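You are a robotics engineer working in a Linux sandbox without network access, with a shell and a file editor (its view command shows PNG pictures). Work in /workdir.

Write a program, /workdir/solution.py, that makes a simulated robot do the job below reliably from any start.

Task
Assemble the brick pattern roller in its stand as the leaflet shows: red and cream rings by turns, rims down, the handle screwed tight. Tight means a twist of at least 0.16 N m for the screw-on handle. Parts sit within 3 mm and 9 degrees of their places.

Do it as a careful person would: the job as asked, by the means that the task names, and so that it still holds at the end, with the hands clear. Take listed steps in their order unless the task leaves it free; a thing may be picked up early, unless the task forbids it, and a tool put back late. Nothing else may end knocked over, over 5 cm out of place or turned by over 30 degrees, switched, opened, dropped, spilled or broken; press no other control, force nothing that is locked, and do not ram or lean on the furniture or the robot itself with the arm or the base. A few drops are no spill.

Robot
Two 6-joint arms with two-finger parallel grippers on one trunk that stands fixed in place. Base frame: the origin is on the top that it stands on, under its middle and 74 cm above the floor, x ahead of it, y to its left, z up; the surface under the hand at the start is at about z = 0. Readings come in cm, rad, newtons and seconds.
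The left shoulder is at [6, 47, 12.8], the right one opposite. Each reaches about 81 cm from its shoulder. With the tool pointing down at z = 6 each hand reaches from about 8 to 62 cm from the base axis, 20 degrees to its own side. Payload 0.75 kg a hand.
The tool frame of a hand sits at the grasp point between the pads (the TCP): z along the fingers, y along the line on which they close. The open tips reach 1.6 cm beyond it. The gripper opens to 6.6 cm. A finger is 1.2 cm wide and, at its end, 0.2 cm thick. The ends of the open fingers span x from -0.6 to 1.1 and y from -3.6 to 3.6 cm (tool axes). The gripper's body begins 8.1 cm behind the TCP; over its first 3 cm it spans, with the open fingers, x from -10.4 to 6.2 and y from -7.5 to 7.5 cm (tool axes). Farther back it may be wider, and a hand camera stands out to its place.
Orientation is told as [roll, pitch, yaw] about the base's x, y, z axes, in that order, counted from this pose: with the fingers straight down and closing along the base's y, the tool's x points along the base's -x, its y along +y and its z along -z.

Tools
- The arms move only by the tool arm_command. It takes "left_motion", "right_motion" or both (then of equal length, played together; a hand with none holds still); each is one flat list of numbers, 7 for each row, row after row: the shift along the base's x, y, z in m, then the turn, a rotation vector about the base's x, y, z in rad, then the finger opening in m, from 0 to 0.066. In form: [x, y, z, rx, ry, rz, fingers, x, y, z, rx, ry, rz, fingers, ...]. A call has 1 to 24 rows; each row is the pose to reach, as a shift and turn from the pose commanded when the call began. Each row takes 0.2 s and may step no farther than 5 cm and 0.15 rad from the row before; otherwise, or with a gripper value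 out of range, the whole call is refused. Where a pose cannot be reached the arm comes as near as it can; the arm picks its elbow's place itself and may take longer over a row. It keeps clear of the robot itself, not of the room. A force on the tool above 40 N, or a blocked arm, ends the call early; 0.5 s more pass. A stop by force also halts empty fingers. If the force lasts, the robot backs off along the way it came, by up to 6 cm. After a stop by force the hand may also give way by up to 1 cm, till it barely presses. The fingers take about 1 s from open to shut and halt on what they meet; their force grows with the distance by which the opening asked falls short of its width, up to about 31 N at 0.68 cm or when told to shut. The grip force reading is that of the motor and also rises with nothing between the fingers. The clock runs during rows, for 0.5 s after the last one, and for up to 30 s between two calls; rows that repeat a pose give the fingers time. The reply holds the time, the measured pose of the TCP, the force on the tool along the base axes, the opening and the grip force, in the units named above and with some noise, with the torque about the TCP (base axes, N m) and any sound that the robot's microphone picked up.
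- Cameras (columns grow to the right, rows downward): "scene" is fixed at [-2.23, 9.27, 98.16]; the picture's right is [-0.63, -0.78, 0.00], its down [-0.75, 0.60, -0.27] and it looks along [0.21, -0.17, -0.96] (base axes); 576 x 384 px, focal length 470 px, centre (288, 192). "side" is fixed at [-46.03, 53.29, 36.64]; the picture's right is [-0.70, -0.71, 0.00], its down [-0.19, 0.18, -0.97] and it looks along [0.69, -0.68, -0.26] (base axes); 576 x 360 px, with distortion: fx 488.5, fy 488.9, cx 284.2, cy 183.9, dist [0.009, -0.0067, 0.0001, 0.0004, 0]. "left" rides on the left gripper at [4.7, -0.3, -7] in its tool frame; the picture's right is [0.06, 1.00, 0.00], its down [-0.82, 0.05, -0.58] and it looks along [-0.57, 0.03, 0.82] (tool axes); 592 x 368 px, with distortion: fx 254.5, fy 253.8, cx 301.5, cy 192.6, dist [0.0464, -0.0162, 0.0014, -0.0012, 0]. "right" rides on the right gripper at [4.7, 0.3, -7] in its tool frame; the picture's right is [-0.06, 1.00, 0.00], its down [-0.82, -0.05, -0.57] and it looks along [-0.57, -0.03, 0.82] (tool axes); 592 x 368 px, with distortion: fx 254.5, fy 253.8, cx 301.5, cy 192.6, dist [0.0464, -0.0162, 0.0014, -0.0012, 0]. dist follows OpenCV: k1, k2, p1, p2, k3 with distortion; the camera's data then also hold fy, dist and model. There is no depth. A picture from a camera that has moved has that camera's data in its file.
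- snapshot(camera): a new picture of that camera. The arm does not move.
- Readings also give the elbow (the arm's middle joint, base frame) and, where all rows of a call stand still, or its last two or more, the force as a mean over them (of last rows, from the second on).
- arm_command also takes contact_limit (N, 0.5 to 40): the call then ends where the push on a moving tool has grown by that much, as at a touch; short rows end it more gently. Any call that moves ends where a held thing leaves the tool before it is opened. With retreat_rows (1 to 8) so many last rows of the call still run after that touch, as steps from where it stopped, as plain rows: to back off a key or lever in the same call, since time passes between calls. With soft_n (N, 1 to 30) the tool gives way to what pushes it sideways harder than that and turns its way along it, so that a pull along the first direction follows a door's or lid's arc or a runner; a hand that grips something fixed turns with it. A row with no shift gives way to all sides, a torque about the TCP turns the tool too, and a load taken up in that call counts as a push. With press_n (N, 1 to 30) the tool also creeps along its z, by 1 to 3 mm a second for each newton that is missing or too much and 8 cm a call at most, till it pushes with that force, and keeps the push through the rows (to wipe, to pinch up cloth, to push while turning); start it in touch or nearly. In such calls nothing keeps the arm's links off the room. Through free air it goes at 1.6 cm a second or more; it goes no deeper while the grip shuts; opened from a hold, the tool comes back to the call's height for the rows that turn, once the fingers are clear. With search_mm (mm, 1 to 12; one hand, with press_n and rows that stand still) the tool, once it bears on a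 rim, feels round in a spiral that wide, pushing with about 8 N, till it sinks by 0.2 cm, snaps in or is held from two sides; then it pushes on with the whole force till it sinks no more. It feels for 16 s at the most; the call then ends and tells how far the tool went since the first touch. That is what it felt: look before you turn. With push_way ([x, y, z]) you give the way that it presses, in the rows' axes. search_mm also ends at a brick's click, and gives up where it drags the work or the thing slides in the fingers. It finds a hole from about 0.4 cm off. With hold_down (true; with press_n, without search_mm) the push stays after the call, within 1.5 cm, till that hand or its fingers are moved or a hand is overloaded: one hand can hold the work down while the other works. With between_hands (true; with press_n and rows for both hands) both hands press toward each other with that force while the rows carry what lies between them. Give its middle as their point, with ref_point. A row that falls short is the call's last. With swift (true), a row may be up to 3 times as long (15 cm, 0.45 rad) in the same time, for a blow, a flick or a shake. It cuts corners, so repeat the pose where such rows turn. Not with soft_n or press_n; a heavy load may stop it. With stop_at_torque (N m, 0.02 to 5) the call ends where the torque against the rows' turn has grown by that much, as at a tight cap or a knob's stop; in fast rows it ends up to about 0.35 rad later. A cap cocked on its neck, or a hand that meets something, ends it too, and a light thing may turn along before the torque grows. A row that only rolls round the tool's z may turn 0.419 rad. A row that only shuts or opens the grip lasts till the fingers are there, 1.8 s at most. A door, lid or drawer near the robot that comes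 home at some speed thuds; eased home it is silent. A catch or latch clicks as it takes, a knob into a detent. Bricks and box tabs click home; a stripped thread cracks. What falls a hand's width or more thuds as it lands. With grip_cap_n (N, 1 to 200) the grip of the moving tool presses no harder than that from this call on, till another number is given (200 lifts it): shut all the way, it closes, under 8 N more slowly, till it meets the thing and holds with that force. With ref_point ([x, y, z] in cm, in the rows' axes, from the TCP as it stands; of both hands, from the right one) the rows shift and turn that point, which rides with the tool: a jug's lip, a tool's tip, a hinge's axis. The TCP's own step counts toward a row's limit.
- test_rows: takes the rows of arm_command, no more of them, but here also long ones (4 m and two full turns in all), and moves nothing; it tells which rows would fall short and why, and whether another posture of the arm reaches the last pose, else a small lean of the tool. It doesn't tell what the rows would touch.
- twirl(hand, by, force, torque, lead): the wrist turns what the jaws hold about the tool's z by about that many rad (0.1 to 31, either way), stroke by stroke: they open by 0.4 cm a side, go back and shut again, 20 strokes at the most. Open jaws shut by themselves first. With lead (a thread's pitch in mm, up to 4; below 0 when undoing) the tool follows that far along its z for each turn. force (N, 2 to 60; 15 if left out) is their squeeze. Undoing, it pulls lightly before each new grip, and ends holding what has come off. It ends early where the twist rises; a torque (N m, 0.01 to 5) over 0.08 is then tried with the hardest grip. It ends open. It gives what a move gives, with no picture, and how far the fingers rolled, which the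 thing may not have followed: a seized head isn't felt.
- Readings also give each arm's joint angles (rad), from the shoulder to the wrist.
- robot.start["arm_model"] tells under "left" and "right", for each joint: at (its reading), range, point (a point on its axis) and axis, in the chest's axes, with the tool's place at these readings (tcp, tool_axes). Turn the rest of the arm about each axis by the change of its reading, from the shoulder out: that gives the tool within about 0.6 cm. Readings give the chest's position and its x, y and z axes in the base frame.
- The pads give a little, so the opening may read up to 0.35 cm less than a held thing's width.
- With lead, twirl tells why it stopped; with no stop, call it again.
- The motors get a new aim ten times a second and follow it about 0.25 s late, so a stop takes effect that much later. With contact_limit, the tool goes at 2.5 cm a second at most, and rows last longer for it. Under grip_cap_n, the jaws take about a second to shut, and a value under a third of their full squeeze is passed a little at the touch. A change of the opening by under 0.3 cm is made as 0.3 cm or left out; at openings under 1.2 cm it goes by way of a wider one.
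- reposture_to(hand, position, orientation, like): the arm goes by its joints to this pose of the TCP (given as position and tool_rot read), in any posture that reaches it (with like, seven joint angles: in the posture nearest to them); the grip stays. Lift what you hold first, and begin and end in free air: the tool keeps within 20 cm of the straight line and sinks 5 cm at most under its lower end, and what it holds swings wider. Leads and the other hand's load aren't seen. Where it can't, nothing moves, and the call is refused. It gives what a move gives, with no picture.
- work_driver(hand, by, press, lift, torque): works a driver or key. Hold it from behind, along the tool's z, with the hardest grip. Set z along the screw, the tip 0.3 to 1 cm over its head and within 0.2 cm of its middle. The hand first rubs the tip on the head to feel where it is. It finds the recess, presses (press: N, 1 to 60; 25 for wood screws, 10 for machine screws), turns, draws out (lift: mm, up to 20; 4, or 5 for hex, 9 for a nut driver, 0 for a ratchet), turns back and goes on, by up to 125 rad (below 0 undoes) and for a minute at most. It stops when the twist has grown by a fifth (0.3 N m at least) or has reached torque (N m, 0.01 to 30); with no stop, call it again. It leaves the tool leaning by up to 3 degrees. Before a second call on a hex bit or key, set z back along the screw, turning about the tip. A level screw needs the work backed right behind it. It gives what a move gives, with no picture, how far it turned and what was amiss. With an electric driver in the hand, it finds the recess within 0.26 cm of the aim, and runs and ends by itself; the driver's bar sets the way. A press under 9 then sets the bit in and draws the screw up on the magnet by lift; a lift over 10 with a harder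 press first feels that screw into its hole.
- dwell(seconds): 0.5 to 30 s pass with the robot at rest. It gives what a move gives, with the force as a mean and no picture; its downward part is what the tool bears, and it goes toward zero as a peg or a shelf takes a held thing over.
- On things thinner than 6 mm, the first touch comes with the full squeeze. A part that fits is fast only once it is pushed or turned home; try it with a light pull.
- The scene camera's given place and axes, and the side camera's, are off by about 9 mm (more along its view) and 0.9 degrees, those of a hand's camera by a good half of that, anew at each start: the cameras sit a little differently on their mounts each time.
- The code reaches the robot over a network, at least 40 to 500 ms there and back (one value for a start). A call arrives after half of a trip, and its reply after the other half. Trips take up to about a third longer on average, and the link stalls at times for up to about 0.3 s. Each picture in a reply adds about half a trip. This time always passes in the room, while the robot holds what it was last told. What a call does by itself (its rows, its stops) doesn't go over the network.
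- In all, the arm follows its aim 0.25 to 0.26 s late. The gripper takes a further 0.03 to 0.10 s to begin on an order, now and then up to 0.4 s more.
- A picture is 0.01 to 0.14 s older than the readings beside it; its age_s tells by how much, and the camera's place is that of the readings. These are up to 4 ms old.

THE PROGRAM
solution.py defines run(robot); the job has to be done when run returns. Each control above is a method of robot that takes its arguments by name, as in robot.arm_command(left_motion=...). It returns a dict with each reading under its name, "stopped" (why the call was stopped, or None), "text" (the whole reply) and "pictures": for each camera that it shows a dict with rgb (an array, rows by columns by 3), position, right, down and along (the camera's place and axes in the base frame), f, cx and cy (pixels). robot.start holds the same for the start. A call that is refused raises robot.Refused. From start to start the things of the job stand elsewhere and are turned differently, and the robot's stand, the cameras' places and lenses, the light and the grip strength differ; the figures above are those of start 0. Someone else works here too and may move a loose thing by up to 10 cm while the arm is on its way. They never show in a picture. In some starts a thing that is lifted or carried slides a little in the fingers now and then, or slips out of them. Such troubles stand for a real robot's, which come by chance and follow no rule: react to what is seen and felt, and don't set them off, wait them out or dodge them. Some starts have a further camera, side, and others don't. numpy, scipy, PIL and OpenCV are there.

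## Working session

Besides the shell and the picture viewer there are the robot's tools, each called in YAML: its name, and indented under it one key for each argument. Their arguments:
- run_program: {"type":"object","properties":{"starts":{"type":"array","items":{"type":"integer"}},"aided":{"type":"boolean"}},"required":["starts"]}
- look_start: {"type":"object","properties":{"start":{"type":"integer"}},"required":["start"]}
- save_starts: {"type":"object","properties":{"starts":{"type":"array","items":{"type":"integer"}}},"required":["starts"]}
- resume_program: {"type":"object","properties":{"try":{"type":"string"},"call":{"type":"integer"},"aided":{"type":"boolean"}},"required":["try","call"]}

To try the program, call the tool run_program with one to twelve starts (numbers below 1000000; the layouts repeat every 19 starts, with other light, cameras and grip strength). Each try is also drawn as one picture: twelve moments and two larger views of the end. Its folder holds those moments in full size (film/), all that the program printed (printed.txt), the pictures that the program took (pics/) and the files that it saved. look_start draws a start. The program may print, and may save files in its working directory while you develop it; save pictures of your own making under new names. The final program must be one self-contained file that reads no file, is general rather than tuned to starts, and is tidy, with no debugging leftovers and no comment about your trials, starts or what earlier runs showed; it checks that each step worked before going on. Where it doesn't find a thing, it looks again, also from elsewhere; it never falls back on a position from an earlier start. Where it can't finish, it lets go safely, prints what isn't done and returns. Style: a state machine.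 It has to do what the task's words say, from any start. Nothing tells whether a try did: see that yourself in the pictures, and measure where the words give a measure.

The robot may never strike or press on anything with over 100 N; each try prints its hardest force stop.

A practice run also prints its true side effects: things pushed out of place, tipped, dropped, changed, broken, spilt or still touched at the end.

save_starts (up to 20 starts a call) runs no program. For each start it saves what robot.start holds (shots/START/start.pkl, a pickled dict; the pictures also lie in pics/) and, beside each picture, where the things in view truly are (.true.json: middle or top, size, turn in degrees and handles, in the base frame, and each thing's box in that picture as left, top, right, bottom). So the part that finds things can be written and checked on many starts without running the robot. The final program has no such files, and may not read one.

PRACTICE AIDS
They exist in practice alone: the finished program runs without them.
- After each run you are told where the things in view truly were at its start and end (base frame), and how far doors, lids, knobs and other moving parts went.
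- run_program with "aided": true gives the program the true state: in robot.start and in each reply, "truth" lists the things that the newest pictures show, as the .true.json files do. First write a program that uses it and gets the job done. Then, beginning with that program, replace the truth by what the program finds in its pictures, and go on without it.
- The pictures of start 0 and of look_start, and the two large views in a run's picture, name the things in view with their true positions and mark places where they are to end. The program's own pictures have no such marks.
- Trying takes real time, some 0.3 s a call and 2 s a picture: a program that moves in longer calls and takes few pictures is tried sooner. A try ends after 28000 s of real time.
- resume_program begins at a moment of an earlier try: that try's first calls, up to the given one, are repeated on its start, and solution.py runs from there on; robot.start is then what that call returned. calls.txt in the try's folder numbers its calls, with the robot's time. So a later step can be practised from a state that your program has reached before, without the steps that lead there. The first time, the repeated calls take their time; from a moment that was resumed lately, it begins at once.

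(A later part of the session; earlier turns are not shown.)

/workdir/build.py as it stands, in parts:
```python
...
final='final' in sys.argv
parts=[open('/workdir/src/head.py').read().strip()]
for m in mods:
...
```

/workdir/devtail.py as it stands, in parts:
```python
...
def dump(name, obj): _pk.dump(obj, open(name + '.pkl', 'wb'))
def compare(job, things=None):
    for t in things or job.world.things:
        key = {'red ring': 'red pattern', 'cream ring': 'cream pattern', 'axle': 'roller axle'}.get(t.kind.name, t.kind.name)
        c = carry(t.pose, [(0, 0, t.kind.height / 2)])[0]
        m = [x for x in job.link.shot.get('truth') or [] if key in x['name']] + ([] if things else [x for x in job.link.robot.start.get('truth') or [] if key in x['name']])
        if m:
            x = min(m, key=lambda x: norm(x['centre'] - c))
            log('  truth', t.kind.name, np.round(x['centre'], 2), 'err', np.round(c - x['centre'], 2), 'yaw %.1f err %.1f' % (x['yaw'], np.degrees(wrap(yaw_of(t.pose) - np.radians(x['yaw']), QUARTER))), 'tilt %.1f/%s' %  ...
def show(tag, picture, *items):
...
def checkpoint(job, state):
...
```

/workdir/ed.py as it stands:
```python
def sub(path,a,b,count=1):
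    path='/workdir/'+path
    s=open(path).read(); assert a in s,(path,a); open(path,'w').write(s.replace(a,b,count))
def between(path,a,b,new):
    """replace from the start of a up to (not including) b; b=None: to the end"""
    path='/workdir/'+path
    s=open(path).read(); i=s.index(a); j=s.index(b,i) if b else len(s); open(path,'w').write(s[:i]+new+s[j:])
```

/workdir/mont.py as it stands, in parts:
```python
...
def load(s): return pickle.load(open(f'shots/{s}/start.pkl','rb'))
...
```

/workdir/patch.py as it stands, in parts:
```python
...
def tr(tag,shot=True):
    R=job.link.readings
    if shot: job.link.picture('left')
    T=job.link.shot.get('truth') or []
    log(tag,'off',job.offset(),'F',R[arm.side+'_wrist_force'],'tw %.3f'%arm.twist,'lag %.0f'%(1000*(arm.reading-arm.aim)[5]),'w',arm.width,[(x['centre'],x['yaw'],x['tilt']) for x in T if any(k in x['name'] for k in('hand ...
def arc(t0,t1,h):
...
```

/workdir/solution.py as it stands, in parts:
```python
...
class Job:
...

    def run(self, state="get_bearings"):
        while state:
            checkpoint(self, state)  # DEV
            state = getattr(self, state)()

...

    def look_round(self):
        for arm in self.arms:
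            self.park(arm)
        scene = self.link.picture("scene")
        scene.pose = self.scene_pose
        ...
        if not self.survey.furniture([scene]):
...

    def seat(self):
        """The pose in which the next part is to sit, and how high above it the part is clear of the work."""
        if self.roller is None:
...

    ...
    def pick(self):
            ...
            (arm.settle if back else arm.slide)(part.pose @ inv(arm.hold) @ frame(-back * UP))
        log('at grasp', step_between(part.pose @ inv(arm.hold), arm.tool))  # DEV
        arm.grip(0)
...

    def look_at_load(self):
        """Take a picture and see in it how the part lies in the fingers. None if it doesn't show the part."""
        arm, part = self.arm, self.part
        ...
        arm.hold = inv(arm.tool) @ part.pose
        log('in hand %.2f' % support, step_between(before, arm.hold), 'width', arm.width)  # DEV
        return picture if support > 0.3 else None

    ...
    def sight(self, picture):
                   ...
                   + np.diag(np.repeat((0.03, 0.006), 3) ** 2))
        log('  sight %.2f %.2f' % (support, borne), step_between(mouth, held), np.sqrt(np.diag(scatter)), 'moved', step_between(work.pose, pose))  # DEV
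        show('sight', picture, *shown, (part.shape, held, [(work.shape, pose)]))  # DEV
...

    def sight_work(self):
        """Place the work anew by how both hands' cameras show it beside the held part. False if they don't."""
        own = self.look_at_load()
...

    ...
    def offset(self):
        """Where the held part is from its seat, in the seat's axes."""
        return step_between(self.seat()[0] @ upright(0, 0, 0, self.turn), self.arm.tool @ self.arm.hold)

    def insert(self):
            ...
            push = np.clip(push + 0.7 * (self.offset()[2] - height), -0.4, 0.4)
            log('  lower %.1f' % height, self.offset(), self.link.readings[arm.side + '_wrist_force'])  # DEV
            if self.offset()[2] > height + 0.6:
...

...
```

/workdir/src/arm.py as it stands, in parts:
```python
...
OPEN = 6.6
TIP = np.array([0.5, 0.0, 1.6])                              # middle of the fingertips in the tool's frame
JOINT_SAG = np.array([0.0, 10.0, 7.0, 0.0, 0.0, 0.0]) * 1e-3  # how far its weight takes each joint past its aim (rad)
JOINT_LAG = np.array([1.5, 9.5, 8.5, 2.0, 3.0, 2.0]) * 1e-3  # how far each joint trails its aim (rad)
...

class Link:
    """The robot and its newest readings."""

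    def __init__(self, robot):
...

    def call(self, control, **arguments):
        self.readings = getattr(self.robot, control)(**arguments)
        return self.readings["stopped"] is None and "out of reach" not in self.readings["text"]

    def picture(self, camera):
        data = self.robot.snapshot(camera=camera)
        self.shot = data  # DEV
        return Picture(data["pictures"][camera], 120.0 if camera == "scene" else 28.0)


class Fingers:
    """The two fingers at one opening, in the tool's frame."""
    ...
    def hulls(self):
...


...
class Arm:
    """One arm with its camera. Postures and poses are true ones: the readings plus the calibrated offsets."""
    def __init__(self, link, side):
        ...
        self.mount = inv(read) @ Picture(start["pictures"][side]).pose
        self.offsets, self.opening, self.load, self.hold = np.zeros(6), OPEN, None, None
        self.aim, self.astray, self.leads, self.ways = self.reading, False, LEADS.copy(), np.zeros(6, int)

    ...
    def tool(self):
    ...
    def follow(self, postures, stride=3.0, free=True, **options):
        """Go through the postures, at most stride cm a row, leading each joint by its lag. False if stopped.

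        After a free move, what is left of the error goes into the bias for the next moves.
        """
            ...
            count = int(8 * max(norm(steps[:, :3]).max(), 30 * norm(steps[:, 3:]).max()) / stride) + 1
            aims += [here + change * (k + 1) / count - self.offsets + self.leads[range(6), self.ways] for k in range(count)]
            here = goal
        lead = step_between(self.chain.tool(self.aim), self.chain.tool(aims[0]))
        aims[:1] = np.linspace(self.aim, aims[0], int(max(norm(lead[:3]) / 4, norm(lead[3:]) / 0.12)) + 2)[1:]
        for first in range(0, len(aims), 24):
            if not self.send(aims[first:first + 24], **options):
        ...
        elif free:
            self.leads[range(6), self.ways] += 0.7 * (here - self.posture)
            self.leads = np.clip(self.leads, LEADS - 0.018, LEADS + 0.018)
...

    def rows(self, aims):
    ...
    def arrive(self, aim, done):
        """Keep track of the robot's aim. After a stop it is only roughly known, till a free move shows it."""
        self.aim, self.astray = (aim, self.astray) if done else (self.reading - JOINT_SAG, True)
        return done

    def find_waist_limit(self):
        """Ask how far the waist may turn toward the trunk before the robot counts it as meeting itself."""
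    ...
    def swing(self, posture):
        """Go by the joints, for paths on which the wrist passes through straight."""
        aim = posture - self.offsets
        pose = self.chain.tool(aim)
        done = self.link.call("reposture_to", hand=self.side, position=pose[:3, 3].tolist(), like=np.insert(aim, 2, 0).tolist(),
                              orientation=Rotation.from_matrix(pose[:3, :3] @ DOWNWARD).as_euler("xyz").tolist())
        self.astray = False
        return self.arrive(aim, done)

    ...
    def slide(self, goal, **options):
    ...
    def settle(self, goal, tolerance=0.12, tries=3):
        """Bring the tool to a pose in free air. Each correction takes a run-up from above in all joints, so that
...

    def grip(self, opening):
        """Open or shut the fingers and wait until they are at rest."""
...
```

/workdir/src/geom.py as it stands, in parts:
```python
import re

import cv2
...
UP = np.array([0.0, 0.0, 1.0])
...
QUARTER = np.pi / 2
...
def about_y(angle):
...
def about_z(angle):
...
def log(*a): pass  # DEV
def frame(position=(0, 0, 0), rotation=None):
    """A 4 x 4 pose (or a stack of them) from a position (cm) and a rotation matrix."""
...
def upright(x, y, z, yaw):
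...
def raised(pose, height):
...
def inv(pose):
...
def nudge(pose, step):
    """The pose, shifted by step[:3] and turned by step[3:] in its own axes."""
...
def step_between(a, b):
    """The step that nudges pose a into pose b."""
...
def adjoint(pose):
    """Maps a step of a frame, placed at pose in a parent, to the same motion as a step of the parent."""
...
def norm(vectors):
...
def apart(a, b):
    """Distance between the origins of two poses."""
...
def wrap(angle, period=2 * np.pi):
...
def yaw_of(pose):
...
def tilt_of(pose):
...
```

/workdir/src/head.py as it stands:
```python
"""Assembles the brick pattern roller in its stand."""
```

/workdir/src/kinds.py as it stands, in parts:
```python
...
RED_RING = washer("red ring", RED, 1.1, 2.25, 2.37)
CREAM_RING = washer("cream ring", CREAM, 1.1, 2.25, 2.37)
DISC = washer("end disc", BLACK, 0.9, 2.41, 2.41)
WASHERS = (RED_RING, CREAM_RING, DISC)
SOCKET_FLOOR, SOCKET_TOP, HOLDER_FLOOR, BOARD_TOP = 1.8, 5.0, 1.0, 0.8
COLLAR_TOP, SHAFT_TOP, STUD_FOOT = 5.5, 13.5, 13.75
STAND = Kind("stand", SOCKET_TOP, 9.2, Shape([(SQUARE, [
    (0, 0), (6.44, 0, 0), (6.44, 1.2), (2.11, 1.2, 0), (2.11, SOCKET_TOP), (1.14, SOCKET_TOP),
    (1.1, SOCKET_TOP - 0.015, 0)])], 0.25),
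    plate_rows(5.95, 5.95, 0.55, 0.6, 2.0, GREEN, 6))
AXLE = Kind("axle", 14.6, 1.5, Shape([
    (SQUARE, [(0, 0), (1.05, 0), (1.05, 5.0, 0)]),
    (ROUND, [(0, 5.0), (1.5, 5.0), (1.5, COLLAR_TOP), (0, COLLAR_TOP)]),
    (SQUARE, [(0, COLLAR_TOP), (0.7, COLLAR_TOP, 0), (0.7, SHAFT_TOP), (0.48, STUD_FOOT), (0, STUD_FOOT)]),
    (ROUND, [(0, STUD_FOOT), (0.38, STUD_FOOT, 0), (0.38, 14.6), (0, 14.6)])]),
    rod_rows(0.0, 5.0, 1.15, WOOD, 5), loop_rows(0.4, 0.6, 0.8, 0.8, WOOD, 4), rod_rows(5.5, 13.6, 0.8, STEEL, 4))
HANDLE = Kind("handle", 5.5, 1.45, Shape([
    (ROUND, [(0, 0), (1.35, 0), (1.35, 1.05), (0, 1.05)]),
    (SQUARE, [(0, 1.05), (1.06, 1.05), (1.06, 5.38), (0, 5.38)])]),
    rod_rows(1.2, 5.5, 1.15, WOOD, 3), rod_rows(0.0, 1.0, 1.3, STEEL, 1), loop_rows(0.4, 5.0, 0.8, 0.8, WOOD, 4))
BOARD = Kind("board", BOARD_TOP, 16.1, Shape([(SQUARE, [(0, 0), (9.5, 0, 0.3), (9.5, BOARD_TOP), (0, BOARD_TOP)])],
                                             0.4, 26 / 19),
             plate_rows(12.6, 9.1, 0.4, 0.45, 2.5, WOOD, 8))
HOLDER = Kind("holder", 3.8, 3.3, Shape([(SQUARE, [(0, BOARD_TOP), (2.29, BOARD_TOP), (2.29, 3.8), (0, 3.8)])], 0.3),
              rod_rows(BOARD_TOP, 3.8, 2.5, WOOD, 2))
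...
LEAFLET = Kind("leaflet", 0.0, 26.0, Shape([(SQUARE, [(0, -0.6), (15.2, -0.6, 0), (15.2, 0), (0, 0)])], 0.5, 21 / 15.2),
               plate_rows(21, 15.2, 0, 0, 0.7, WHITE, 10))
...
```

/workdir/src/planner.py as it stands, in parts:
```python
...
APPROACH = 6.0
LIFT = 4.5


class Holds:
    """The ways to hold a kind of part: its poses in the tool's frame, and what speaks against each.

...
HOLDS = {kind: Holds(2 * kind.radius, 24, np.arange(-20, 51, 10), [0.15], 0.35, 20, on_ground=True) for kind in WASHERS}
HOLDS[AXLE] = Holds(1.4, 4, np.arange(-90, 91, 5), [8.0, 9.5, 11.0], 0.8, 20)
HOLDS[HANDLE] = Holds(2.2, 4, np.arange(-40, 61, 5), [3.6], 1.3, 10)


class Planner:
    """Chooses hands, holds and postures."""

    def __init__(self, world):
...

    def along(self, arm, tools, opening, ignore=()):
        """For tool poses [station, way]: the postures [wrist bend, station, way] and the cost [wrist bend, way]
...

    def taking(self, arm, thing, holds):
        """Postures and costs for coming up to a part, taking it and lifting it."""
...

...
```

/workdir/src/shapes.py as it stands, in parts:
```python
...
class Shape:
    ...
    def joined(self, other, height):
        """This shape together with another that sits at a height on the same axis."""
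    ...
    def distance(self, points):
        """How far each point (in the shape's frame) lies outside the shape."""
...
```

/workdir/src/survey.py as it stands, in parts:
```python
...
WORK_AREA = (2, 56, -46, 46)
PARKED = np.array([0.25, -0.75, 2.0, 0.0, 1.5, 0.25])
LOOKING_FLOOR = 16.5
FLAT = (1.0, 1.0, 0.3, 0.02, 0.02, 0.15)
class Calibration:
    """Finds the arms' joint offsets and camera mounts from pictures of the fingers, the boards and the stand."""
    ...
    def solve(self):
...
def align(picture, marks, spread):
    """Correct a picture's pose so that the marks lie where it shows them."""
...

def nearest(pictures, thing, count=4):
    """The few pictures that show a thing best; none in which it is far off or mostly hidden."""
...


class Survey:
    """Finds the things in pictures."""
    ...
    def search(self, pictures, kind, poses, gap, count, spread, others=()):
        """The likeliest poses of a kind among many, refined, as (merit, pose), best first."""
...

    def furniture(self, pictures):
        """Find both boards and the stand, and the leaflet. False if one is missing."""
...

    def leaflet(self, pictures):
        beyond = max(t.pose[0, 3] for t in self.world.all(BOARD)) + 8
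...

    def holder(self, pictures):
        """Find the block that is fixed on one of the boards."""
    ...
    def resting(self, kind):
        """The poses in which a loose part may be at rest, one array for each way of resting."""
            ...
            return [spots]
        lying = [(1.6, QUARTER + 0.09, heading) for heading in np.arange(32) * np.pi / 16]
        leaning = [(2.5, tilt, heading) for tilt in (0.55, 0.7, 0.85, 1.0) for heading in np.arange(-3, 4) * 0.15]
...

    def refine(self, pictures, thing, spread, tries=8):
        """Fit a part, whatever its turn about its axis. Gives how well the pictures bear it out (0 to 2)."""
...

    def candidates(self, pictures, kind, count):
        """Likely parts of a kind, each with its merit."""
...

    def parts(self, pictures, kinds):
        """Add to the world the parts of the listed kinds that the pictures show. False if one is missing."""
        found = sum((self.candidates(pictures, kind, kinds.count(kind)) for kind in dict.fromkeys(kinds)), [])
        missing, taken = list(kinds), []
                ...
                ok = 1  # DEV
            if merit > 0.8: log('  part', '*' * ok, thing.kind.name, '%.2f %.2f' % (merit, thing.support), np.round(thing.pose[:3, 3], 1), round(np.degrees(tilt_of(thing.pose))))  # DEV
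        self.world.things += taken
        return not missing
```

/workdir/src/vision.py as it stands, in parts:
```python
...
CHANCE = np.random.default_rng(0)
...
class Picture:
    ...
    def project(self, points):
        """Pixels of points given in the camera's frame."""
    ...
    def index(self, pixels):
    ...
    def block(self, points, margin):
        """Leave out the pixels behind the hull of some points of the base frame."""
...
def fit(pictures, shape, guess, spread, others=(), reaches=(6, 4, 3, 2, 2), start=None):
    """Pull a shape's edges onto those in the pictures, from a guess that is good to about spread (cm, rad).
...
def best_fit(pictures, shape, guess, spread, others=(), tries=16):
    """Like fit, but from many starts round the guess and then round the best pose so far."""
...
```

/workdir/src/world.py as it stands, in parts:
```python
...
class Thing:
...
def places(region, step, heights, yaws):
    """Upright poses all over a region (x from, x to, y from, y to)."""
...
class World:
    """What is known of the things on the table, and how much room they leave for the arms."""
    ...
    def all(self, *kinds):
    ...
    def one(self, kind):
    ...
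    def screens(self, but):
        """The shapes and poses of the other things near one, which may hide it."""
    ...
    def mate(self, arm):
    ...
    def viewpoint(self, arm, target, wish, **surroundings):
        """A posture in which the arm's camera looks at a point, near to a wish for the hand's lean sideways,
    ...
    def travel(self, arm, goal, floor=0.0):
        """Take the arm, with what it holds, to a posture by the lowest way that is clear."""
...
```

View /workdir/v/m.png

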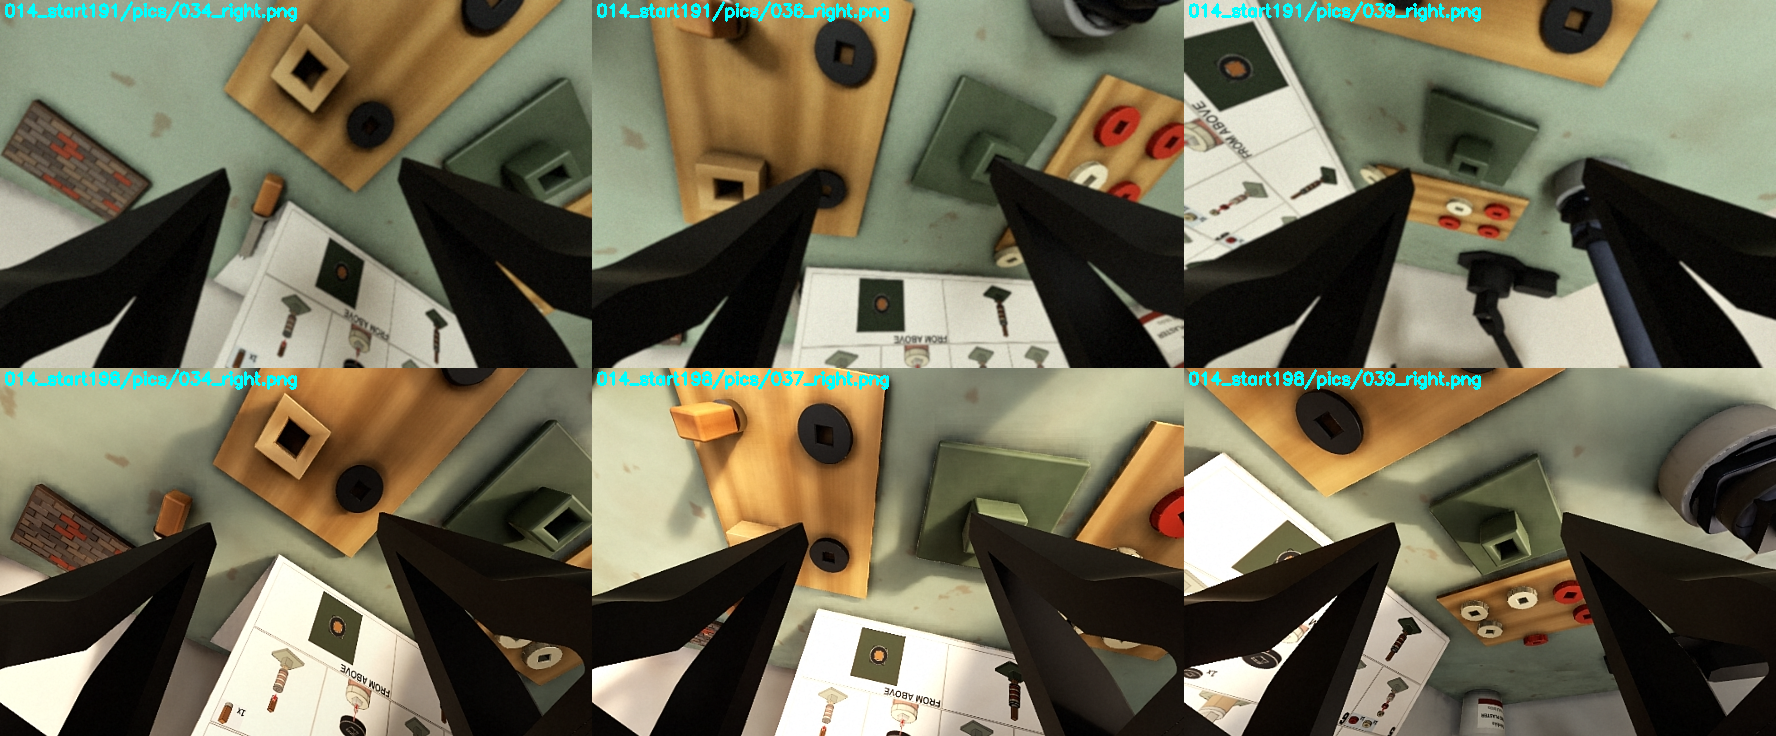

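```bash
cd /workdir; cp -r src src_bak5; python - <<'E'
from ed import *
# ---- arm
between('src/arm.py','JOINT_SAG =','\n\nclass Link','''EMPTY = 0.6                                                  # shut fingers that read less than this hold nothing
# How far each joint's aim has to lead it (rad) against friction and weight, going backward and forward.
LEADS = np.array([(-1.7, 3.0), (-24, -3.0), (-18, -1.7), (-1.1, 6.7), (-2.6, 5.3), (-2.6, 4.5)]) * 1e-3


def burden(posture):
    """The factor on each joint's lead: the shoulder bears more the farther it leans out."""
    return np.array([1, max(0.4, 1 + posture[1]), 1, 1, 1, 1])
''')
between('src/arm.py','    def call(self, control','    def picture(self, camera)','''    def call(self, control, **arguments):
        """Make a move. False if it was refused or cut short."""
        try:
            self.readings = getattr(self.robot, control)(**arguments)
        except self.robot.Refused:
            log('REFUSED', control, _tb.format_exc()[-200:])  # DEV
            return False
        return self.readings["stopped"] is None and "out of reach" not in self.readings["text"]

''')
sub('src/arm.py','self.offsets, self.opening, self.load, self.hold = np.zeros(6), OPEN, None, None','self.offsets, self.opening, self.load, self.grasp, self.hold = np.zeros(6), OPEN, None, None, None')
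sub('src/arm.py','''            aims += [here + change * (k + 1) / count - self.offsets + self.leads[range(6), self.ways] for k in range(count)]
''','''            lead = self.leads[range(6), self.ways] * burden(goal)
            aims += [here + change * (k + 1) / count - self.offsets + lead for k in range(count)]
''')
sub('src/arm.py','''        lead = step_between(self.chain.tool(self.aim), self.chain.tool(aims[0]))
        aims[:1] = np.linspace(self.aim, aims[0], int(max(norm(lead[:3]) / 4, norm(lead[3:]) / 0.12)) + 2)[1:]
''','''        jump = step_between(self.chain.tool(self.aim), self.chain.tool(aims[0]))
        aims[:1] = np.linspace(self.aim, aims[0], int(max(norm(jump[:3]) / 4, norm(jump[3:]) / 0.12)) + 2)[1:]
''')
sub('src/arm.py','+= 0.7 * (here - self.posture)','+= 0.7 * (here - self.posture) / burden(here)')
sub('src/arm.py','(self.reading - JOINT_SAG, True)','(self.reading + LEADS.mean(1) * burden(self.reading), True)')
sub('src/arm.py','what is left of the error goes into the bias for the next moves','what is left of the error goes into the leads for the next moves')
sub('src/arm.py','''        aim = posture - self.offsets
''','''        aim = posture - self.offsets + LEADS.mean(1) * burden(posture)
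''')
sub('src/arm.py','''        self.astray = False
        return self.arrive(aim, done)''','''        self.astray &= not done
        return self.arrive(aim, done)''')
sub('src/arm.py','''    def grip(self, opening):''','''    def back_off(self, distance):
        return self.slide(self.tool @ frame(-distance * UP))

    def grip(self, opening):''')
# ---- survey
between('src/survey.py','    def furniture(self','    def leaflet(self','''    def plates(self, pictures, kind, count, taken=()):
        """Up to count boards or stands that the pictures show, apart from some things already taken."""
        step, yaws = (2.0, np.arange(18) * 0.175) if kind is BOARD else (1.5, np.arange(6) * 0.262)
        found, things = [], []
        for score, pose in self.search(pictures, kind, places(WORK_AREA, step, [0], yaws), 0.8 * step, 5, (1, 1, 0, 0, 0, 0.1)):
            pose, support, _ = fit(pictures, kind.shape, pose, (1, 1, 0.01, 0.001, 0.001, 0.1))
            found.append((score + support, pose))
        log(kind.name, [(round(m, 2), p[:2, 3]) for m, p in found])  # DEV
        for merit, pose in sorted(found, key=lambda item: -item[0]):
            if merit > 0.6 and all(apart(pose, t.pose) > 12 for t in things + list(taken)):
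                things.append(Thing(kind, pose))
        return things[:count]

    def furniture(self, pictures):
        """Start the world anew with both boards, the stand and the leaflet. False if one is missing."""
        boards = self.plates(pictures, BOARD, 2)
        things = boards + self.plates(pictures, STAND, 1, boards)
        if len(things) < 3:
            return False
        self.world.things = things + self.world.all(LEAFLET)
        return self.leaflet(pictures)

''')
between('src/survey.py','    def candidates(self','    def parts(self','''    def guesses(self, pictures, kind, count):
        """Rough poses in which the pictures may show parts of a kind."""
        poses = [holder.pose @ frame(HOLDER_FLOOR * UP) for holder in self.world.all(HOLDER) if kind is AXLE]
        for way in self.resting(kind):
            inner = carry(way, [(1.5, 0, kind.height) if kind in WASHERS else (0, 0, 3.0)])[:, 0]
            suits, seen = np.sum([(p.free[at] * p.colours[at + (int(kind.pattern.rows[0, 8]),)], p.free[at])
                                  for p in pictures for at in [p.index(p.project(carry(inv(p.pose), inner)))]], 0)
            way = way[suits > 0.35 * seen]
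            way = way[self.world.distance(carry(way, [(0, 0, kind.height / 2 + 0.3)]), tuple(self.world.all(BOARD)))[:, 0] > 0]
            poses += [pose for _, pose in self.search(pictures, kind, way, 0.7, count, (0.4, 0.4, 0.4, 0.08, 0.08, 0))]
        return poses

    def candidates(self, pictures, kind, count):
        """Likely parts of a kind, each with its merit."""
        things = [Thing(kind, pose) for pose in self.guesses(pictures, kind, count + 3)]
        spread, tries = ((0.3, 0.3, 0.3, 0.12, 0.12), 6) if kind in WASHERS else ((0.5, 0.5, 1.0, 0.12, 0.12), 14)
        return [(self.refine(best, thing, spread, tries), thing) for thing in things for best in [nearest(pictures, thing)] if best]

''')
sub('src/survey.py','that the pictures show. False if one is missing."""\n        found = sum','that the pictures show. Gives the missing kinds."""\n        found = sum')
sub('src/survey.py','        return not missing','        return missing')
# ---- planner
between('src/planner.py','HOLDS[AXLE] =','\n\nclass Planner','''HOLDS[AXLE] = Holds(1.4, 4, np.arange(-90, 91, 5), [8.0, 9.5, 11.0], 0.8, 20)
HOLDS[HANDLE] = Holds(2.2, 4, np.arange(-100, 101, 5), [3.6], 1.3, 10)
SHIFTING_HOLDS = {**HOLDS, AXLE: Holds(2.2, 24, np.r_[-130:-50:10, 60:140:10], [3.2], 0.8, 90)}
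TURNING_HOLDS = Holds(2.2, 1, np.arange(-50, 51, 5), [3.8], 1.3, 0)
''')
between('src/planner.py','    def taking(self',None,'''    def taking(self, arm, thing, grasp):
        """Postures and costs for coming up to a part, taking it and lifting it."""
        tools = thing.pose @ inv(grasp.poses)
        postures, costs = self.along(arm, np.array([tools @ frame(-APPROACH * UP), tools, raised(tools, LIFT)]), grasp.opening)
        return postures, costs + grasp.costs

    def putting(self, arm, thing, grasp, holds, routes):
        """Postures [wrist bend, station, route, hold] and costs for taking a part along routes [station, route]."""
        tools = routes[:, :, None] @ inv(holds)
        postures, costs = self.along(arm, tools.reshape(len(routes), -1, 4, 4), grasp.opening, (thing,))
        return postures.reshape(2, *tools.shape[:3], 6), costs.reshape(2, *tools.shape[1:3])

    def transfer(self, thing, grasp, routes=None):
        """The best way to take a part, so that it can go along one of the routes if some are given."""
        plans = [Plan(np.inf, None, grasp, None, None, None)]
        for arm in self.world.arms:
            postures, costs = self.taking(arm, thing, grasp)
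            able = np.isfinite(costs.min(0))
            if able.any() and routes is not None:
                putting = self.putting(arm, thing, grasp, grasp.poses[able], routes)[1].min(1)
                costs[:, able] += np.minimum(putting, putting[::-1] + 1.5)
            bend, best = np.unravel_index(costs.argmin(), costs.shape)
            plans.append(Plan(costs.min(), arm, grasp, grasp.poses[best], postures[bend, 0, best], thing))
        return min(plans, key=lambda plan: plan.cost)

    def route(self, arm, routes):
        """The costs of the routes for the part that an arm holds, and the postures [route, station] on them."""
        postures, costs = self.putting(arm, arm.load, arm.grasp, arm.hold[None], routes)
        costs[int(arm.posture[4] > 0)] += 1.5
        return costs.min(0)[:, 0], postures[costs.argmin(0)[:, 0], :, np.arange(routes.shape[1]), 0]

    def spots(self, thing):
        """Routes [station, route] down to the free, level places where a part can be laid down."""
        kind, world = thing.kind, self.world
        poses = places((10, world.one(LEAFLET).pose[0, 3] - 5, -46, 46), 4.0, [0], np.arange(12) * np.pi / 6)
        if kind is AXLE or (kind is HANDLE and tilt_of(thing.pose) > 1):
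            poses = np.vstack([poses @ lying(0) @ upright(0, 0, 0, turn) for turn in np.arange(4) * QUARTER])
        core = carry(poses, np.outer(np.linspace(0, kind.height, 4), UP))
        ground = world.ground(core[:, :, None] + (kind.radius + 1) * np.r_[np.eye(3)[:2], -np.eye(3)[:2]]).reshape(len(poses), -1)
        poses[:, 2, 3] += ground[:, 0] + 0.15
        room = np.min([t.shape.distance(carry(inv(t.pose), core.reshape(-1, 3) + UP)).reshape(len(poses), -1).min(1)
                       for t in world.things if t is not thing and t.kind is not BOARD], 0)
        poses = poses[(np.ptp(ground, axis=1) < 0.1) & (room > kind.radius + 3)]
        return np.array([raised(poses, LIFT + 2), poses])

    def strokes(self, handle):
        """The best way to turn the upright handle: the plan for the first grip, the handle's pose where each
        stroke ends, and a stroke's length."""
        grasp, ends, options = TURNING_HOLDS, np.arange(24) * np.pi / 12, []
        for arm, length in itertools.product(self.world.arms, (QUARTER, 2 * QUARTER)):
            turns = np.arange(0, length + 0.01, QUARTER / 3)
            routes = np.array([handle.pose @ upright(0, 0, 0, ends + turn) for turn in turns] +
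                              [handle.pose @ upright(0, 0, APPROACH, ends + length)])
            postures, costs = self.putting(arm, handle, grasp, grasp.poses, routes)
            costs += 2 * grasp.costs + np.pi / length
            bend, route, hold = np.unravel_index(costs.argmin(), costs.shape)
            first = QUARTER * np.floor((ends[route] + length) / QUARTER + 0.01)
            place = upright(0, 0, 0, first)
            posture = arm.chain.posture(handle.pose @ place @ inv(grasp.poses[hold]) @ frame(-APPROACH * UP),
                                        postures[bend, -1, route, hold])
            options.append((Plan(costs.min(), arm, grasp, grasp.poses[hold] @ inv(place), posture, handle), ends[route], length))
        return min(options, key=lambda option: option[0].cost)
''')
sub('src/planner.py','''LIFT = 4.5
''','''LIFT = 4.5

# A way to take a part: the hand, its kind of hold, the part's pose in the tool's frame, and the posture to start from.
Plan = namedtuple("Plan", "cost arm grasp hold posture part")
''')
sub('src/head.py','import re\n','import itertools\nimport re\nfrom collections import namedtuple\n') if 'import re' in open('/workdir/src/head.py').read() else sub('src/geom.py','import re\n','import itertools\nimport re\nfrom collections import namedtuple\n')
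between('src/survey.py','        lying = [(1.6','    def refine','''        ways = [[lying(heading) for heading in np.arange(32) * np.pi / 16]]
        if kind is AXLE:
            ways.append([lying(heading, tilt, 2.5) for tilt in (0.55, 0.7, 0.85, 1.0) for heading in np.arange(-3, 4) * 0.15])
        return [spots] + [np.vstack([spots @ pose for pose in way]) for way in ways]

''')
sub('src/survey.py','''def nearest(pictures''','''def lying(heading, tilt=QUARTER + 0.09, height=1.75):
    """The pose of the axle or the handle when it lies or leans, with the middle of its wood over the origin."""
    return frame(height * UP, about_z(heading) @ about_y(tilt)) @ frame(-2.5 * UP)


def nearest(pictures''')
E
cat > src/job.py <<'E'
from planner import *

STEPS = [AXLE, DISC] + 3 * [RED_RING, CREAM_RING] + [DISC, HANDLE]
PATIENCE = 10         # setbacks allowed for one part
TIGHT = 0.28          # twist to reach (N m): the 0.16 asked for, and a margin for the wrist's friction
MOST_TURNS = 9        # the thread has about six
PUSH = 0.35           # how far below the handle the hand aims while it turns it (cm)

# Where a hand looks on its tour: the share of the way from its board to the stand, cm farther ahead,
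# and the hand's lean sideways, lean forward, roll and distance.
TOUR = [(0.2, 0, (0, 0, 0, 30)), (0.2, 0, (0.35, -0.2, 0.9, 27)), (-0.4, 16, (0, 0, 0, 30)), (0.0, 14, (0, -0.1, 0, 30)),
        (0.7, 14, (0, 0, 0, 30)), (0.5, 0, (-0.35, 0.1, -0.9, 29)), (0.9, 0, (0, 0.4, 0, 30)), (0.9, 0, (0.3, 0, -0.7, 27)),
        (0.6, 0, (-0.3, -0.2, 0.6, 27))]


class Job:
    """The state machine. Each state is a method that returns the name of the next state."""

    def __init__(self, robot):
        self.link = Link(robot)
        self.arms = [Arm(self.link, "left"), Arm(self.link, "right")]
        self.world = World(self.arms)
        self.survey, self.planner = Survey(self.world), Planner(self.world)
        self.done, self.threaded, self.tight, self.setbacks = 0, False, False, []
        self.arm, self.part, self.roller, self.scene_pose = self.arms[0], None, None, None

    def run(self, state="get_bearings"):
        while state:
            checkpoint(self, state)  # DEV
            state = getattr(self, state)()

    def trouble(self, what, state):
        """Note a setback, and name the state that deals with it."""
        arm = self.arm
        if arm.load and arm.width < EMPTY:
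            what = "the %s slipped out of the fingers" % arm.load.kind.name
            state = "check" if norm((arm.tool @ arm.hold - self.seat()[0])[:2, 3]) < 2 else "look_round"
            arm.load = None
            arm.grip(arm.grasp.opening)
            arm.back_off(4)
        self.setbacks.append(what)
        log('TROUBLE', what, '->', state)  # DEV
        return state if len(self.setbacks) <= PATIENCE else "give_up"

    # Looking round

    def park(self, arm):
        return np.abs(arm.posture - PARKED).max() < 0.15 or self.world.travel(arm, PARKED)

    def view(self, arm, target, wish, **options):
        """A list of the view (arm, joint readings, picture) of a point, if the arm gets there. After setbacks it
        looks from a little elsewhere each time."""
        wish = wish + CHANCE.normal(size=4) * (0.15, 0.15, 0.4, 1.5) * (len(self.setbacks) > 1)
        posture = self.world.viewpoint(arm, target, wish, floor=LOOKING_FLOOR)
        arm.opening = OPEN
        if posture is None or not self.world.travel(arm, posture, LOOKING_FLOOR):
            return []
        return [(arm, arm.reading, arm.picture(**options))]

    def tour(self, arm, **options):
        board = min(self.world.all(BOARD), key=lambda t: norm(t.pose[:3, 3] - arm.chain.shoulder))
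        ends = np.array([board.pose[:3, 3], self.world.one(STAND).pose[:3, 3]])
        views = sum((self.view(arm, (1 - share, share) @ ends + (ahead, 0, 0), wish, **options) for share, ahead, wish in TOUR), [])
        self.park(arm)
        return views

    def overview(self, finder):
        """Have the finder look at the scene camera's picture, and if that fails, also at pictures from the free
        hands. Gives the scene's picture if it succeeds."""
        for arm in (self.arm, self.world.mate(self.arm)):
            self.park(arm)
        scene = self.link.picture("scene")
        if self.scene_pose is not None:
            scene.pose = self.scene_pose
        if finder([scene]):
            return scene
        pictures = [scene]
        for arm in (arm for arm in self.arms if arm.load is None):
            for share in (0.4, 0.1):
                target = np.array([22, share * arm.chain.shoulder[1], 0])
                pictures += [picture for _, _, picture in self.view(arm, target, (0, 0, 0, 40))]
            self.park(arm)
        return scene if finder(pictures) else None

    def get_bearings(self):
        """Find the furniture and calibrate the arms and the cameras on it."""
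        for arm in self.arms if not self.setbacks else ():
            arm.slide(raised(arm.tool, 4))
            arm.swing(PARKED)
            arm.find_waist_limit()
        scene = self.overview(self.survey.furniture)
        if scene is None:
            return self.trouble("the boards or the stand are not to be seen", "get_bearings")
        views = [view for arm in self.arms for view in self.tour(arm, hide_fingers=False)]
        dump('survey', dict(start=self.link.robot.start))  # DEV
        if not Calibration(self.world).run(views):
            return self.trouble("the hands' cameras showed too little", "get_bearings")
        align(scene, self.world.all(BOARD, STAND), (1, 1, 1, 0.015, 0.015, 0.015))
        self.scene_pose = scene.pose
        return self.take_stock([picture for _, _, picture in views], scene)

    def look_round(self):
        """Find everything anew."""
        before, work = self.world.one(STAND).pose, self.work()[1:]
        scene = self.overview(self.survey.furniture)
        for thing in work:
            thing.pose = self.world.one(STAND).pose @ inv(before) @ thing.pose
        self.world.things += [thing for thing in work if thing not in self.world.things]
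        if scene is None:
            return self.trouble("the boards or the stand are not to be seen", "look_round")
        pictures = [picture for arm in self.arms for _, _, picture in self.tour(arm)]
        for thing in self.world.all(BOARD, STAND):
            pose = best_fit(nearest(pictures, thing) + [scene], thing.shape, thing.pose, np.array(FLAT), tries=4)[0]
            if thing.kind is STAND:
                self.move_work(pose)
            thing.pose = pose
        return self.take_stock(pictures, scene)

    def take_stock(self, pictures, scene):
        """Find the loose parts. For those that the tour didn't show, look where the scene camera suggests."""
        self.survey.leaflet(pictures + [scene])
        self.survey.holder(pictures)
        missing = self.survey.parts(pictures, STEPS[self.done + self.threaded:])
        for kind in dict.fromkeys(missing):
            for pose in self.survey.guesses([scene], kind, 2):
                arm = min(self.arms, key=lambda arm: norm(pose[:3, 3] - arm.chain.shoulder))
                self.park(self.world.mate(arm))
                for roll in (-0.5, 0.5):
                    pictures += [picture for _, _, picture in self.view(arm, pose[:3, 3], (0, 0, roll, 26))]
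        if missing:
            self.survey.parts(pictures, missing)
        compare(self)  # DEV
        return "choose"

    def find_stand(self):
        """Find the stand anew, with the part still in the hand."""
        def finder(pictures):
            stands = self.survey.plates(pictures, STAND, 1, self.world.all(BOARD))
            for stand in stands:
                self.move_work(stand.pose)
            return bool(stands)

        return "carry" if self.overview(finder) else self.trouble("the stand is not to be seen", "find_stand")

    # The work

    def work(self):
        """The stand and what is mounted on it."""
        return [self.world.one(STAND)] + [self.roller] * bool(self.done) + [self.part] * self.threaded

    def move_work(self, pose):
        """Take note of a new pose of the stand."""
        shift = pose @ inv(self.world.one(STAND).pose)
        for thing in self.work():
            thing.pose = shift @ thing.pose

    def seat(self):
        """The pose in which the next part is to sit, and how high above it the part is clear of the work."""
        if not self.done:
            return self.world.one(STAND).pose @ frame(SOCKET_FLOOR * UP), SOCKET_TOP - SOCKET_FLOOR
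        height = COLLAR_TOP + sum(kind.height for kind in STEPS[1:self.done])
        return self.roller.pose @ frame(height * UP), AXLE.height - height

    def routes(self):
        """The poses [station, route] that the next part may go through: above the work, then seated, and for
        the handle a first turn."""
        (seat, clear), handle = self.seat(), STEPS[self.done] is HANDLE
        turns = np.arange(24) * np.pi / 12 if handle else np.arange(4) * QUARTER
        stations = [(clear + 3, 0), (0, 0)] + [(0, -FIRST_TURN)] * handle
        return np.array([seat @ upright(0, 0, height, turns + turn) for height, turn in stations])

    # Taking a part

    def choose(self):
        """Choose the next part, the hand for it and the hold."""
        if self.threaded:
            return "take_handle"
        kind = STEPS[self.done]
        parts = self.world.all(kind) if self.roller is None or kind is not AXLE else []
        plans = [self.planner.transfer(part, HOLDS[kind], self.routes()) for part in parts]
        self.shifting = not any(plan.cost < DEAR for plan in plans)
        if self.shifting:
            plans = [self.planner.transfer(part, SHIFTING_HOLDS[kind]) for part in parts]
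        if not any(np.isfinite(plan.cost) for plan in plans):
            return self.trouble("no %s is within sight and reach" % kind.name, "look_round")
        self.plan = min(plans, key=lambda plan: plan.cost)
        return "pick"

    def reach(self, plan):
        """Bring the open fingers round a part, looking at it twice on the way, and shut them. None if that
        worked, else the state to go on in."""
        arm, part, pictures = plan.arm, plan.part, []
        log('plan', part.kind.name, '%.1f' % plan.cost, arm.side, 'lean', round(np.degrees(np.arccos(-plan.hold[2, 2]))), part.pose[:3, 3], plan.posture)  # DEV
        self.arm, self.part, arm.grasp, arm.opening = arm, part, plan.grasp, plan.grasp.opening
        if not (self.park(self.world.mate(arm)) and self.world.travel(arm, plan.posture)):
            return self.trouble("the way to the %s is blocked" % part.kind.name, "look_round")
        for back in (2.5, 0):
            before = part.pose
            pictures.append(arm.picture())
            merit = self.survey.refine(pictures, part, np.array((0.3, 0.3, 0.3, 0.04, 0.04)))
            log('look', part.kind.name, '%.2f %.2f' % (merit, part.support), step_between(before, part.pose))  # DEV
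            show('pick', pictures[-1], (part.shape, part.pose, self.world.screens(part))); compare(self, [part])  # DEV
            if merit < 0.8 or abs(step_between(before, part.pose)[5]) > 0.25:
                arm.back_off(2.5 - back)
                return self.trouble("the %s is not as it was seen" % part.kind.name, "look_round" if merit < 0.8 else "choose")
            (arm.settle if back else arm.slide)(part.pose @ inv(plan.hold) @ frame(-back * UP))
        log('at grasp', step_between(part.pose @ inv(plan.hold), arm.tool))  # DEV
        arm.grip(0)
        log('gripped', arm.width)  # DEV
        if abs(arm.width + 0.1 - plan.grasp.width) > 0.35:
            arm.grip(plan.grasp.opening)
            arm.back_off(APPROACH)
            return self.trouble("the fingers missed the %s" % part.kind.name, "look_round")
        arm.hold = inv(arm.tool) @ part.pose
        if part.kind not in WASHERS:
            arm.hold = arm.hold @ upright(0, 0, 0, wrap(np.arctan2(arm.hold[1, 1], arm.hold[1, 0]), QUARTER))
        return None

    def pick(self):
        failure = self.reach(self.plan)
        if failure:
            return failure
        arm, part, (seat, clear) = self.arm, self.part, self.seat()
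        offset, arm.load = (inv(seat) @ part.pose)[:3, 3], part
        arm.slide(raised(arm.tool, max(LIFT, (clear + 1.5 - offset[2]) * (norm(offset[:2]) < 2))))
        if self.look_at_load() is None:
            return self.trouble("the %s is not to be seen in the fingers" % part.kind.name, "set_down")
        return "set_down" if self.shifting else "carry"

    def look_at_load(self):
        """Take a picture and see in it how the part lies in the fingers. None if it doesn't show the part."""
        arm, part = self.arm, self.part
        picture, before = arm.picture(), arm.hold
        for spread in (1, 3):
            pose, support, _ = best_fit([picture], part.shape, arm.tool @ arm.hold, spread * np.repeat((0.2, 0.05), 3), tries=8 * spread)
            log('in hand %.2f' % support, step_between(before, inv(arm.tool) @ pose), 'width', arm.width)  # DEV
            if support > 0.5 / spread ** 0.3 and arm.width > EMPTY:
                part.pose, arm.hold = pose, inv(arm.tool) @ pose
                return picture
            show('hand', picture, (part.shape, pose))  # DEV
        return None

    def set_down(self):
        """Lay the held part on a free place, from which it can be taken to the work if there is one."""
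        return "choose" if self.lay_aside() else self.trouble("the %s could not be laid down" % self.part.kind.name, "set_down")

    def lay_aside(self):
        arm, part, routes = self.arm, self.part, self.planner.spots(self.part)
        costs, postures = self.planner.route(arm, routes)
        costs += 0.05 * apart(routes[1], part.pose)
        options = []
        for route in CHANCE.permutation(np.flatnonzero(costs < costs.min() + 4))[:80]:
            part.pose = routes[1, route]
            options.append((costs[route] + min(self.planner.transfer(part, HOLDS[part.kind], self.routes()).cost, 100), route))
        log('spots', routes.shape[1], len(options), sorted(options)[:3], routes[1, min(options)[1]][:3, 2:].T if options else '')  # DEV
        if not (options and self.park(self.world.mate(arm)) and self.world.travel(arm, postures[min(options)[1], 0])):
            return False
        self.look_at_load()
        part.pose = routes[1, min(options)[1]]
        arm.slide(part.pose @ inv(arm.hold), free=False)
        self.let_go()
        return True

    def let_go(self):
        self.arm.load = None
        self.arm.grip(self.arm.grasp.opening)
        self.arm.back_off(4)

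    # Putting it on

    def carry(self):
        """Take the part to above the work, and the other hand to where it can watch."""
        arm, routes = self.arm, self.routes()
        costs, postures = self.planner.route(arm, routes)
        log('route', costs.min())  # DEV
        if not np.isfinite(costs.min()):
            return self.trouble("the %s can't be put on as it is held" % self.part.kind.name, "set_down")
        self.turn = yaw_of(inv(self.seat()[0]) @ routes[1, costs.argmin()])
        if not self.world.travel(arm, postures[costs.argmin(), 0]):
            return self.trouble("the way to the stand is blocked", "find_stand")
        picture = self.look_at_load()
        if picture is None:
            return self.trouble("the %s is not to be seen in the fingers" % self.part.kind.name, "set_down")
        pose, support = self.find_work(picture)[:2]
        if support < 0.45:
            return self.trouble("the stand is not where it was seen", "find_stand")
        self.watch(postures[costs.argmin()])
        return "insert"

    def watch(self, postures):
        """Take the free hand to where it sees the work from the side, clear of some postures of the other."""
        watcher, (seat, clear) = self.world.mate(self.arm), self.seat()
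        wish = (0, 0.5, 0, 24) + CHANCE.normal(size=4) * (0.15, 0.15, 0.3, 1) * (len(self.setbacks) > 1)
        posture, watcher.opening = self.world.viewpoint(watcher, raised(seat, clear - 1)[:3, 3], wish, floor=7, other=postures), OPEN
        if posture is not None and np.abs(posture - watcher.posture).max() > 0.1:
            self.world.travel(watcher, posture)

    def side_picture(self):
        picture = self.world.mate(self.arm).picture()
        for hull in Fingers(self.arm.width).hulls():
            picture.block(carry(self.arm.tool, hull), 3)
        return picture

    def find_work(self, picture):
        """Fit the roller, or the bare stand, in one picture: its pose, its support and its information."""
        stand, screen = self.world.one(STAND), (self.part.shape, self.part.pose)
        whole = stand.shape.joined(self.roller.shape, SOCKET_FLOOR) if self.done else stand.shape
        pose, support, information = best_fit([picture], whole, stand.pose, LOOSE, [screen])
        log('  work %.2f' % support, step_between(stand.pose, pose))  # DEV
        self.shown = [(whole, pose, [screen])]  # DEV
        if self.done:
            pose, _, information = fit([picture], self.roller.shape, pose @ inv(stand.pose) @ self.roller.pose,
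                                       (0.1, 0.1, 0.1, 0.015, 0.015, 0.03), [(stand.shape, pose), screen])
        return pose, support, information

    def sight(self, picture):
        """The step from where the held part should be beside the work to where a picture shows it, and its
        information."""
        work, part = self.work()[-1], self.part
        pose, support, information = self.find_work(picture)
        expected = pose @ inv(work.pose) @ part.pose
        held, borne, own = best_fit([picture], part.shape, expected, LOOSE, [(work.shape, pose)], 6)
        lever, ray = adjoint(inv(expected) @ pose), np.r_[(inv(expected) @ picture.pose)[:3, 3], 0, 0, 0]
        scatter = (np.linalg.inv(own) + lever @ np.linalg.inv(information) @ lever.T + np.outer(ray, ray) * 0.02 ** 2
                   + np.diag(np.repeat((0.03, 0.006), 3) ** 2))
        log('  sight %.2f %.2f' % (support, borne), step_between(expected, held), np.sqrt(np.diag(scatter)))  # DEV
        show('sight', picture, *self.shown, (part.shape, held, [(work.shape, pose)]))  # DEV
        return step_between(expected, held), np.linalg.inv(scatter) * (min(support, borne) > 0.35)

    def sight_work(self):
        """Place the work anew by how both hands' cameras show it beside the held part. False if they don't."""
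        own = self.look_at_load()
        sights = [self.sight(picture) for picture in (own, self.side_picture())] if own else []
        if not any(information.any() for _, information in sights):
            return False
        step = np.linalg.solve(sum(information for _, information in sights), sum(information @ step for step, information in sights))
        self.move_work(self.part.pose @ inv(nudge(self.part.pose, step)) @ self.world.one(STAND).pose)
        log('fused', step, 'offset', self.offset()); compare(self, [self.part, self.work()[-1]])  # DEV
        return True

    def tool_at(self, height, turn=0.0):
        return self.seat()[0] @ upright(0, 0, height, self.turn + turn) @ inv(self.arm.hold)

    def offset(self):
        """Where the held part is from its seat, in the seat's axes."""
        return step_between(self.seat()[0] @ upright(0, 0, 0, self.turn), self.arm.tool @ self.arm.hold)

    def insert(self):
        """Line the part up by sight, and lower it step by step while it follows."""
        arm, name, clear, push = self.arm, self.part.kind.name, self.seat()[1], 0.0
        for gap in (1.2, 0.8):
            if not self.sight_work():
                return self.trouble("the work is not to be seen below the " + name, "find_stand")
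            if not arm.settle(self.tool_at(clear + gap), 0.1):
                return self.trouble("the %s met something above the work" % name, "carry")
        if self.part.kind is HANDLE:
            return "start_thread"
        for height in np.unique(np.r_[clear - np.array([0.3, 0.8, 1.4, 2.0]), np.arange(clear - 3, 0.5, -1.5), 0].clip(0))[::-1]:
            arm.slide(self.tool_at(height - push), free=False)
            reached = self.offset()[2]
            push = np.clip(push + 0.7 * (reached - height), -0.4, 0.4)
            log('  lower %.1f' % height, self.offset(), self.link.readings[arm.side + '_wrist_force'])  # DEV
            if arm.width < EMPTY or reached > max(height + 0.6, clear - 1.6):
                arm.slide(self.tool_at(clear + 3), free=False)
                return self.trouble("the %s did not go on" % name, "carry")
            if reached > height + 0.6:
                break
        self.let_go()
        return "check"

    def check(self):
        """See from the side whether the part that was let go is in its place."""
        self.watch([self.arm.posture])
        part, (seat, clear), picture = self.part, self.seat(), self.side_picture()
        part.pose = seat @ upright(0, 0, part.kind is HANDLE and not self.tight and THREAD, self.turn)
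        work = self.work()[bool(self.done)]
        pose, support, _ = self.find_work(picture)
        picture.pose = work.pose @ inv(pose) @ picture.pose
        poses = seat @ upright(0, 0, np.arange(0, clear + 0.3, 0.2), self.turn)
        part.pose = poses[part.kind.pattern.score([picture], poses, 0.35, [(work.shape, work.pose)]).argmax()]
        merit = self.survey.refine([picture], part, np.array((0.1, 0.1, 0.3, 0.03, 0.03)))
        offset = inv(seat) @ part.pose
        log('check', part.kind.name, '%.2f %.2f %.2f' % (support, merit, part.support), offset[:3, 3], 'tilt %.1f' % np.degrees(tilt_of(offset)))  # DEV
        show('check', picture, (work.shape, work.pose, [(part.shape, part.pose)]), (part.shape, part.pose, [(work.shape, work.pose)])); compare(self, [part, work])  # DEV
        if support < 0.35:
            return self.trouble("the work is not to be seen", "check")
        if merit < 0.8 or offset[2, 3] < -0.5:
            return self.trouble("the %s is not on the work" % part.kind.name, "look_round")
        if part.kind is HANDLE:
            self.threaded = True
            return "take_handle" if not self.tight else "finish" if offset[2, 3] < 0.4 else "give_up"
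        if offset[2, 3] > 0.4 or tilt_of(offset) > 0.15:
            self.plan, self.shifting = self.planner.transfer(part, HOLDS[part.kind], self.routes()), False
            return self.trouble("the %s is stuck on its way" % part.kind.name, "pick" if self.plan.arm else "check")
        part.pose = seat
        if self.done:
            self.roller.shape = self.roller.shape.joined(part.shape, (inv(self.roller.pose) @ seat)[2, 3])
            self.world.things.remove(part)
        else:
            self.roller = part
        self.done, self.setbacks = self.done + 1, []
        return "choose"

    # Screwing the handle on

    def arc(self, end, start, stop, push):
        """Postures that turn the held handle between two angles, counted from a pose of it."""
        postures = [self.arm.posture]
        for turn in np.linspace(start, stop, int(abs(stop - start) / 0.095) + 2)[1:]:
            postures.append(self.arm.chain.posture(end @ upright(0, 0, -push, turn) @ inv(self.arm.hold), postures[-1]))
        return postures[1:]

    def start_thread(self):
        arm, (seat, clear) = self.arm, self.seat()
        for height in (clear + 0.2, THREAD - PUSH - 0.15):
            arm.slide(self.tool_at(height), free=False)
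            log('  lower %.1f' % height, self.offset(), self.link.readings[arm.side + '_wrist_force'])  # DEV
        if not arm.follow(self.arc(seat @ upright(0, 0, THREAD, self.turn), 0, -FIRST_TURN, PUSH + 0.15), free=False):
            arm.slide(raised(arm.tool, 3), free=False)
            return self.trouble("the handle did not turn on the stud", "carry")
        self.turn -= FIRST_TURN
        log('  turned', self.offset(), self.link.readings[arm.side + '_wrist_force']); self.side_picture(); compare(self, [self.part, self.roller])  # DEV
        self.let_go()
        return "check"

    def take_handle(self):
        """Take the handle anew, with the hand and the hold that turn it best."""
        handle = self.part
        handle.pose = upright(*handle.pose[:3, 3], yaw_of(handle.pose))
        plan, end, self.stroke = self.planner.strokes(handle)
        if not np.isfinite(plan.cost):
            return self.trouble("neither hand can turn the handle", "look_round")
        heading, failure = yaw_of(handle.pose) + end, self.reach(plan)
        if failure:
            return failure
        arm = self.arm
        middle = carry(arm.tool @ arm.hold, [3.8 * UP])[0]
        self.stroke_end = upright(*(middle - 3.8 * UP), heading)
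        arm.hold = plan.hold @ upright(0, 0, 0, yaw_of(inv(plan.hold) @ inv(TURNING_HOLDS.poses[0]) @ TURNING_HOLDS.poses[0] @ plan.hold))
        return "screw"

    def screw(self):
        return None

    # Ending

    def finish(self):
        for arm in (self.world.mate(self.arm), self.arm):
            self.park(arm)
        print("The roller is assembled and its handle is tight.")

    def give_up(self):
        return None


def run(robot):
    Job(robot).run()
E
```

```text
(no output)
```

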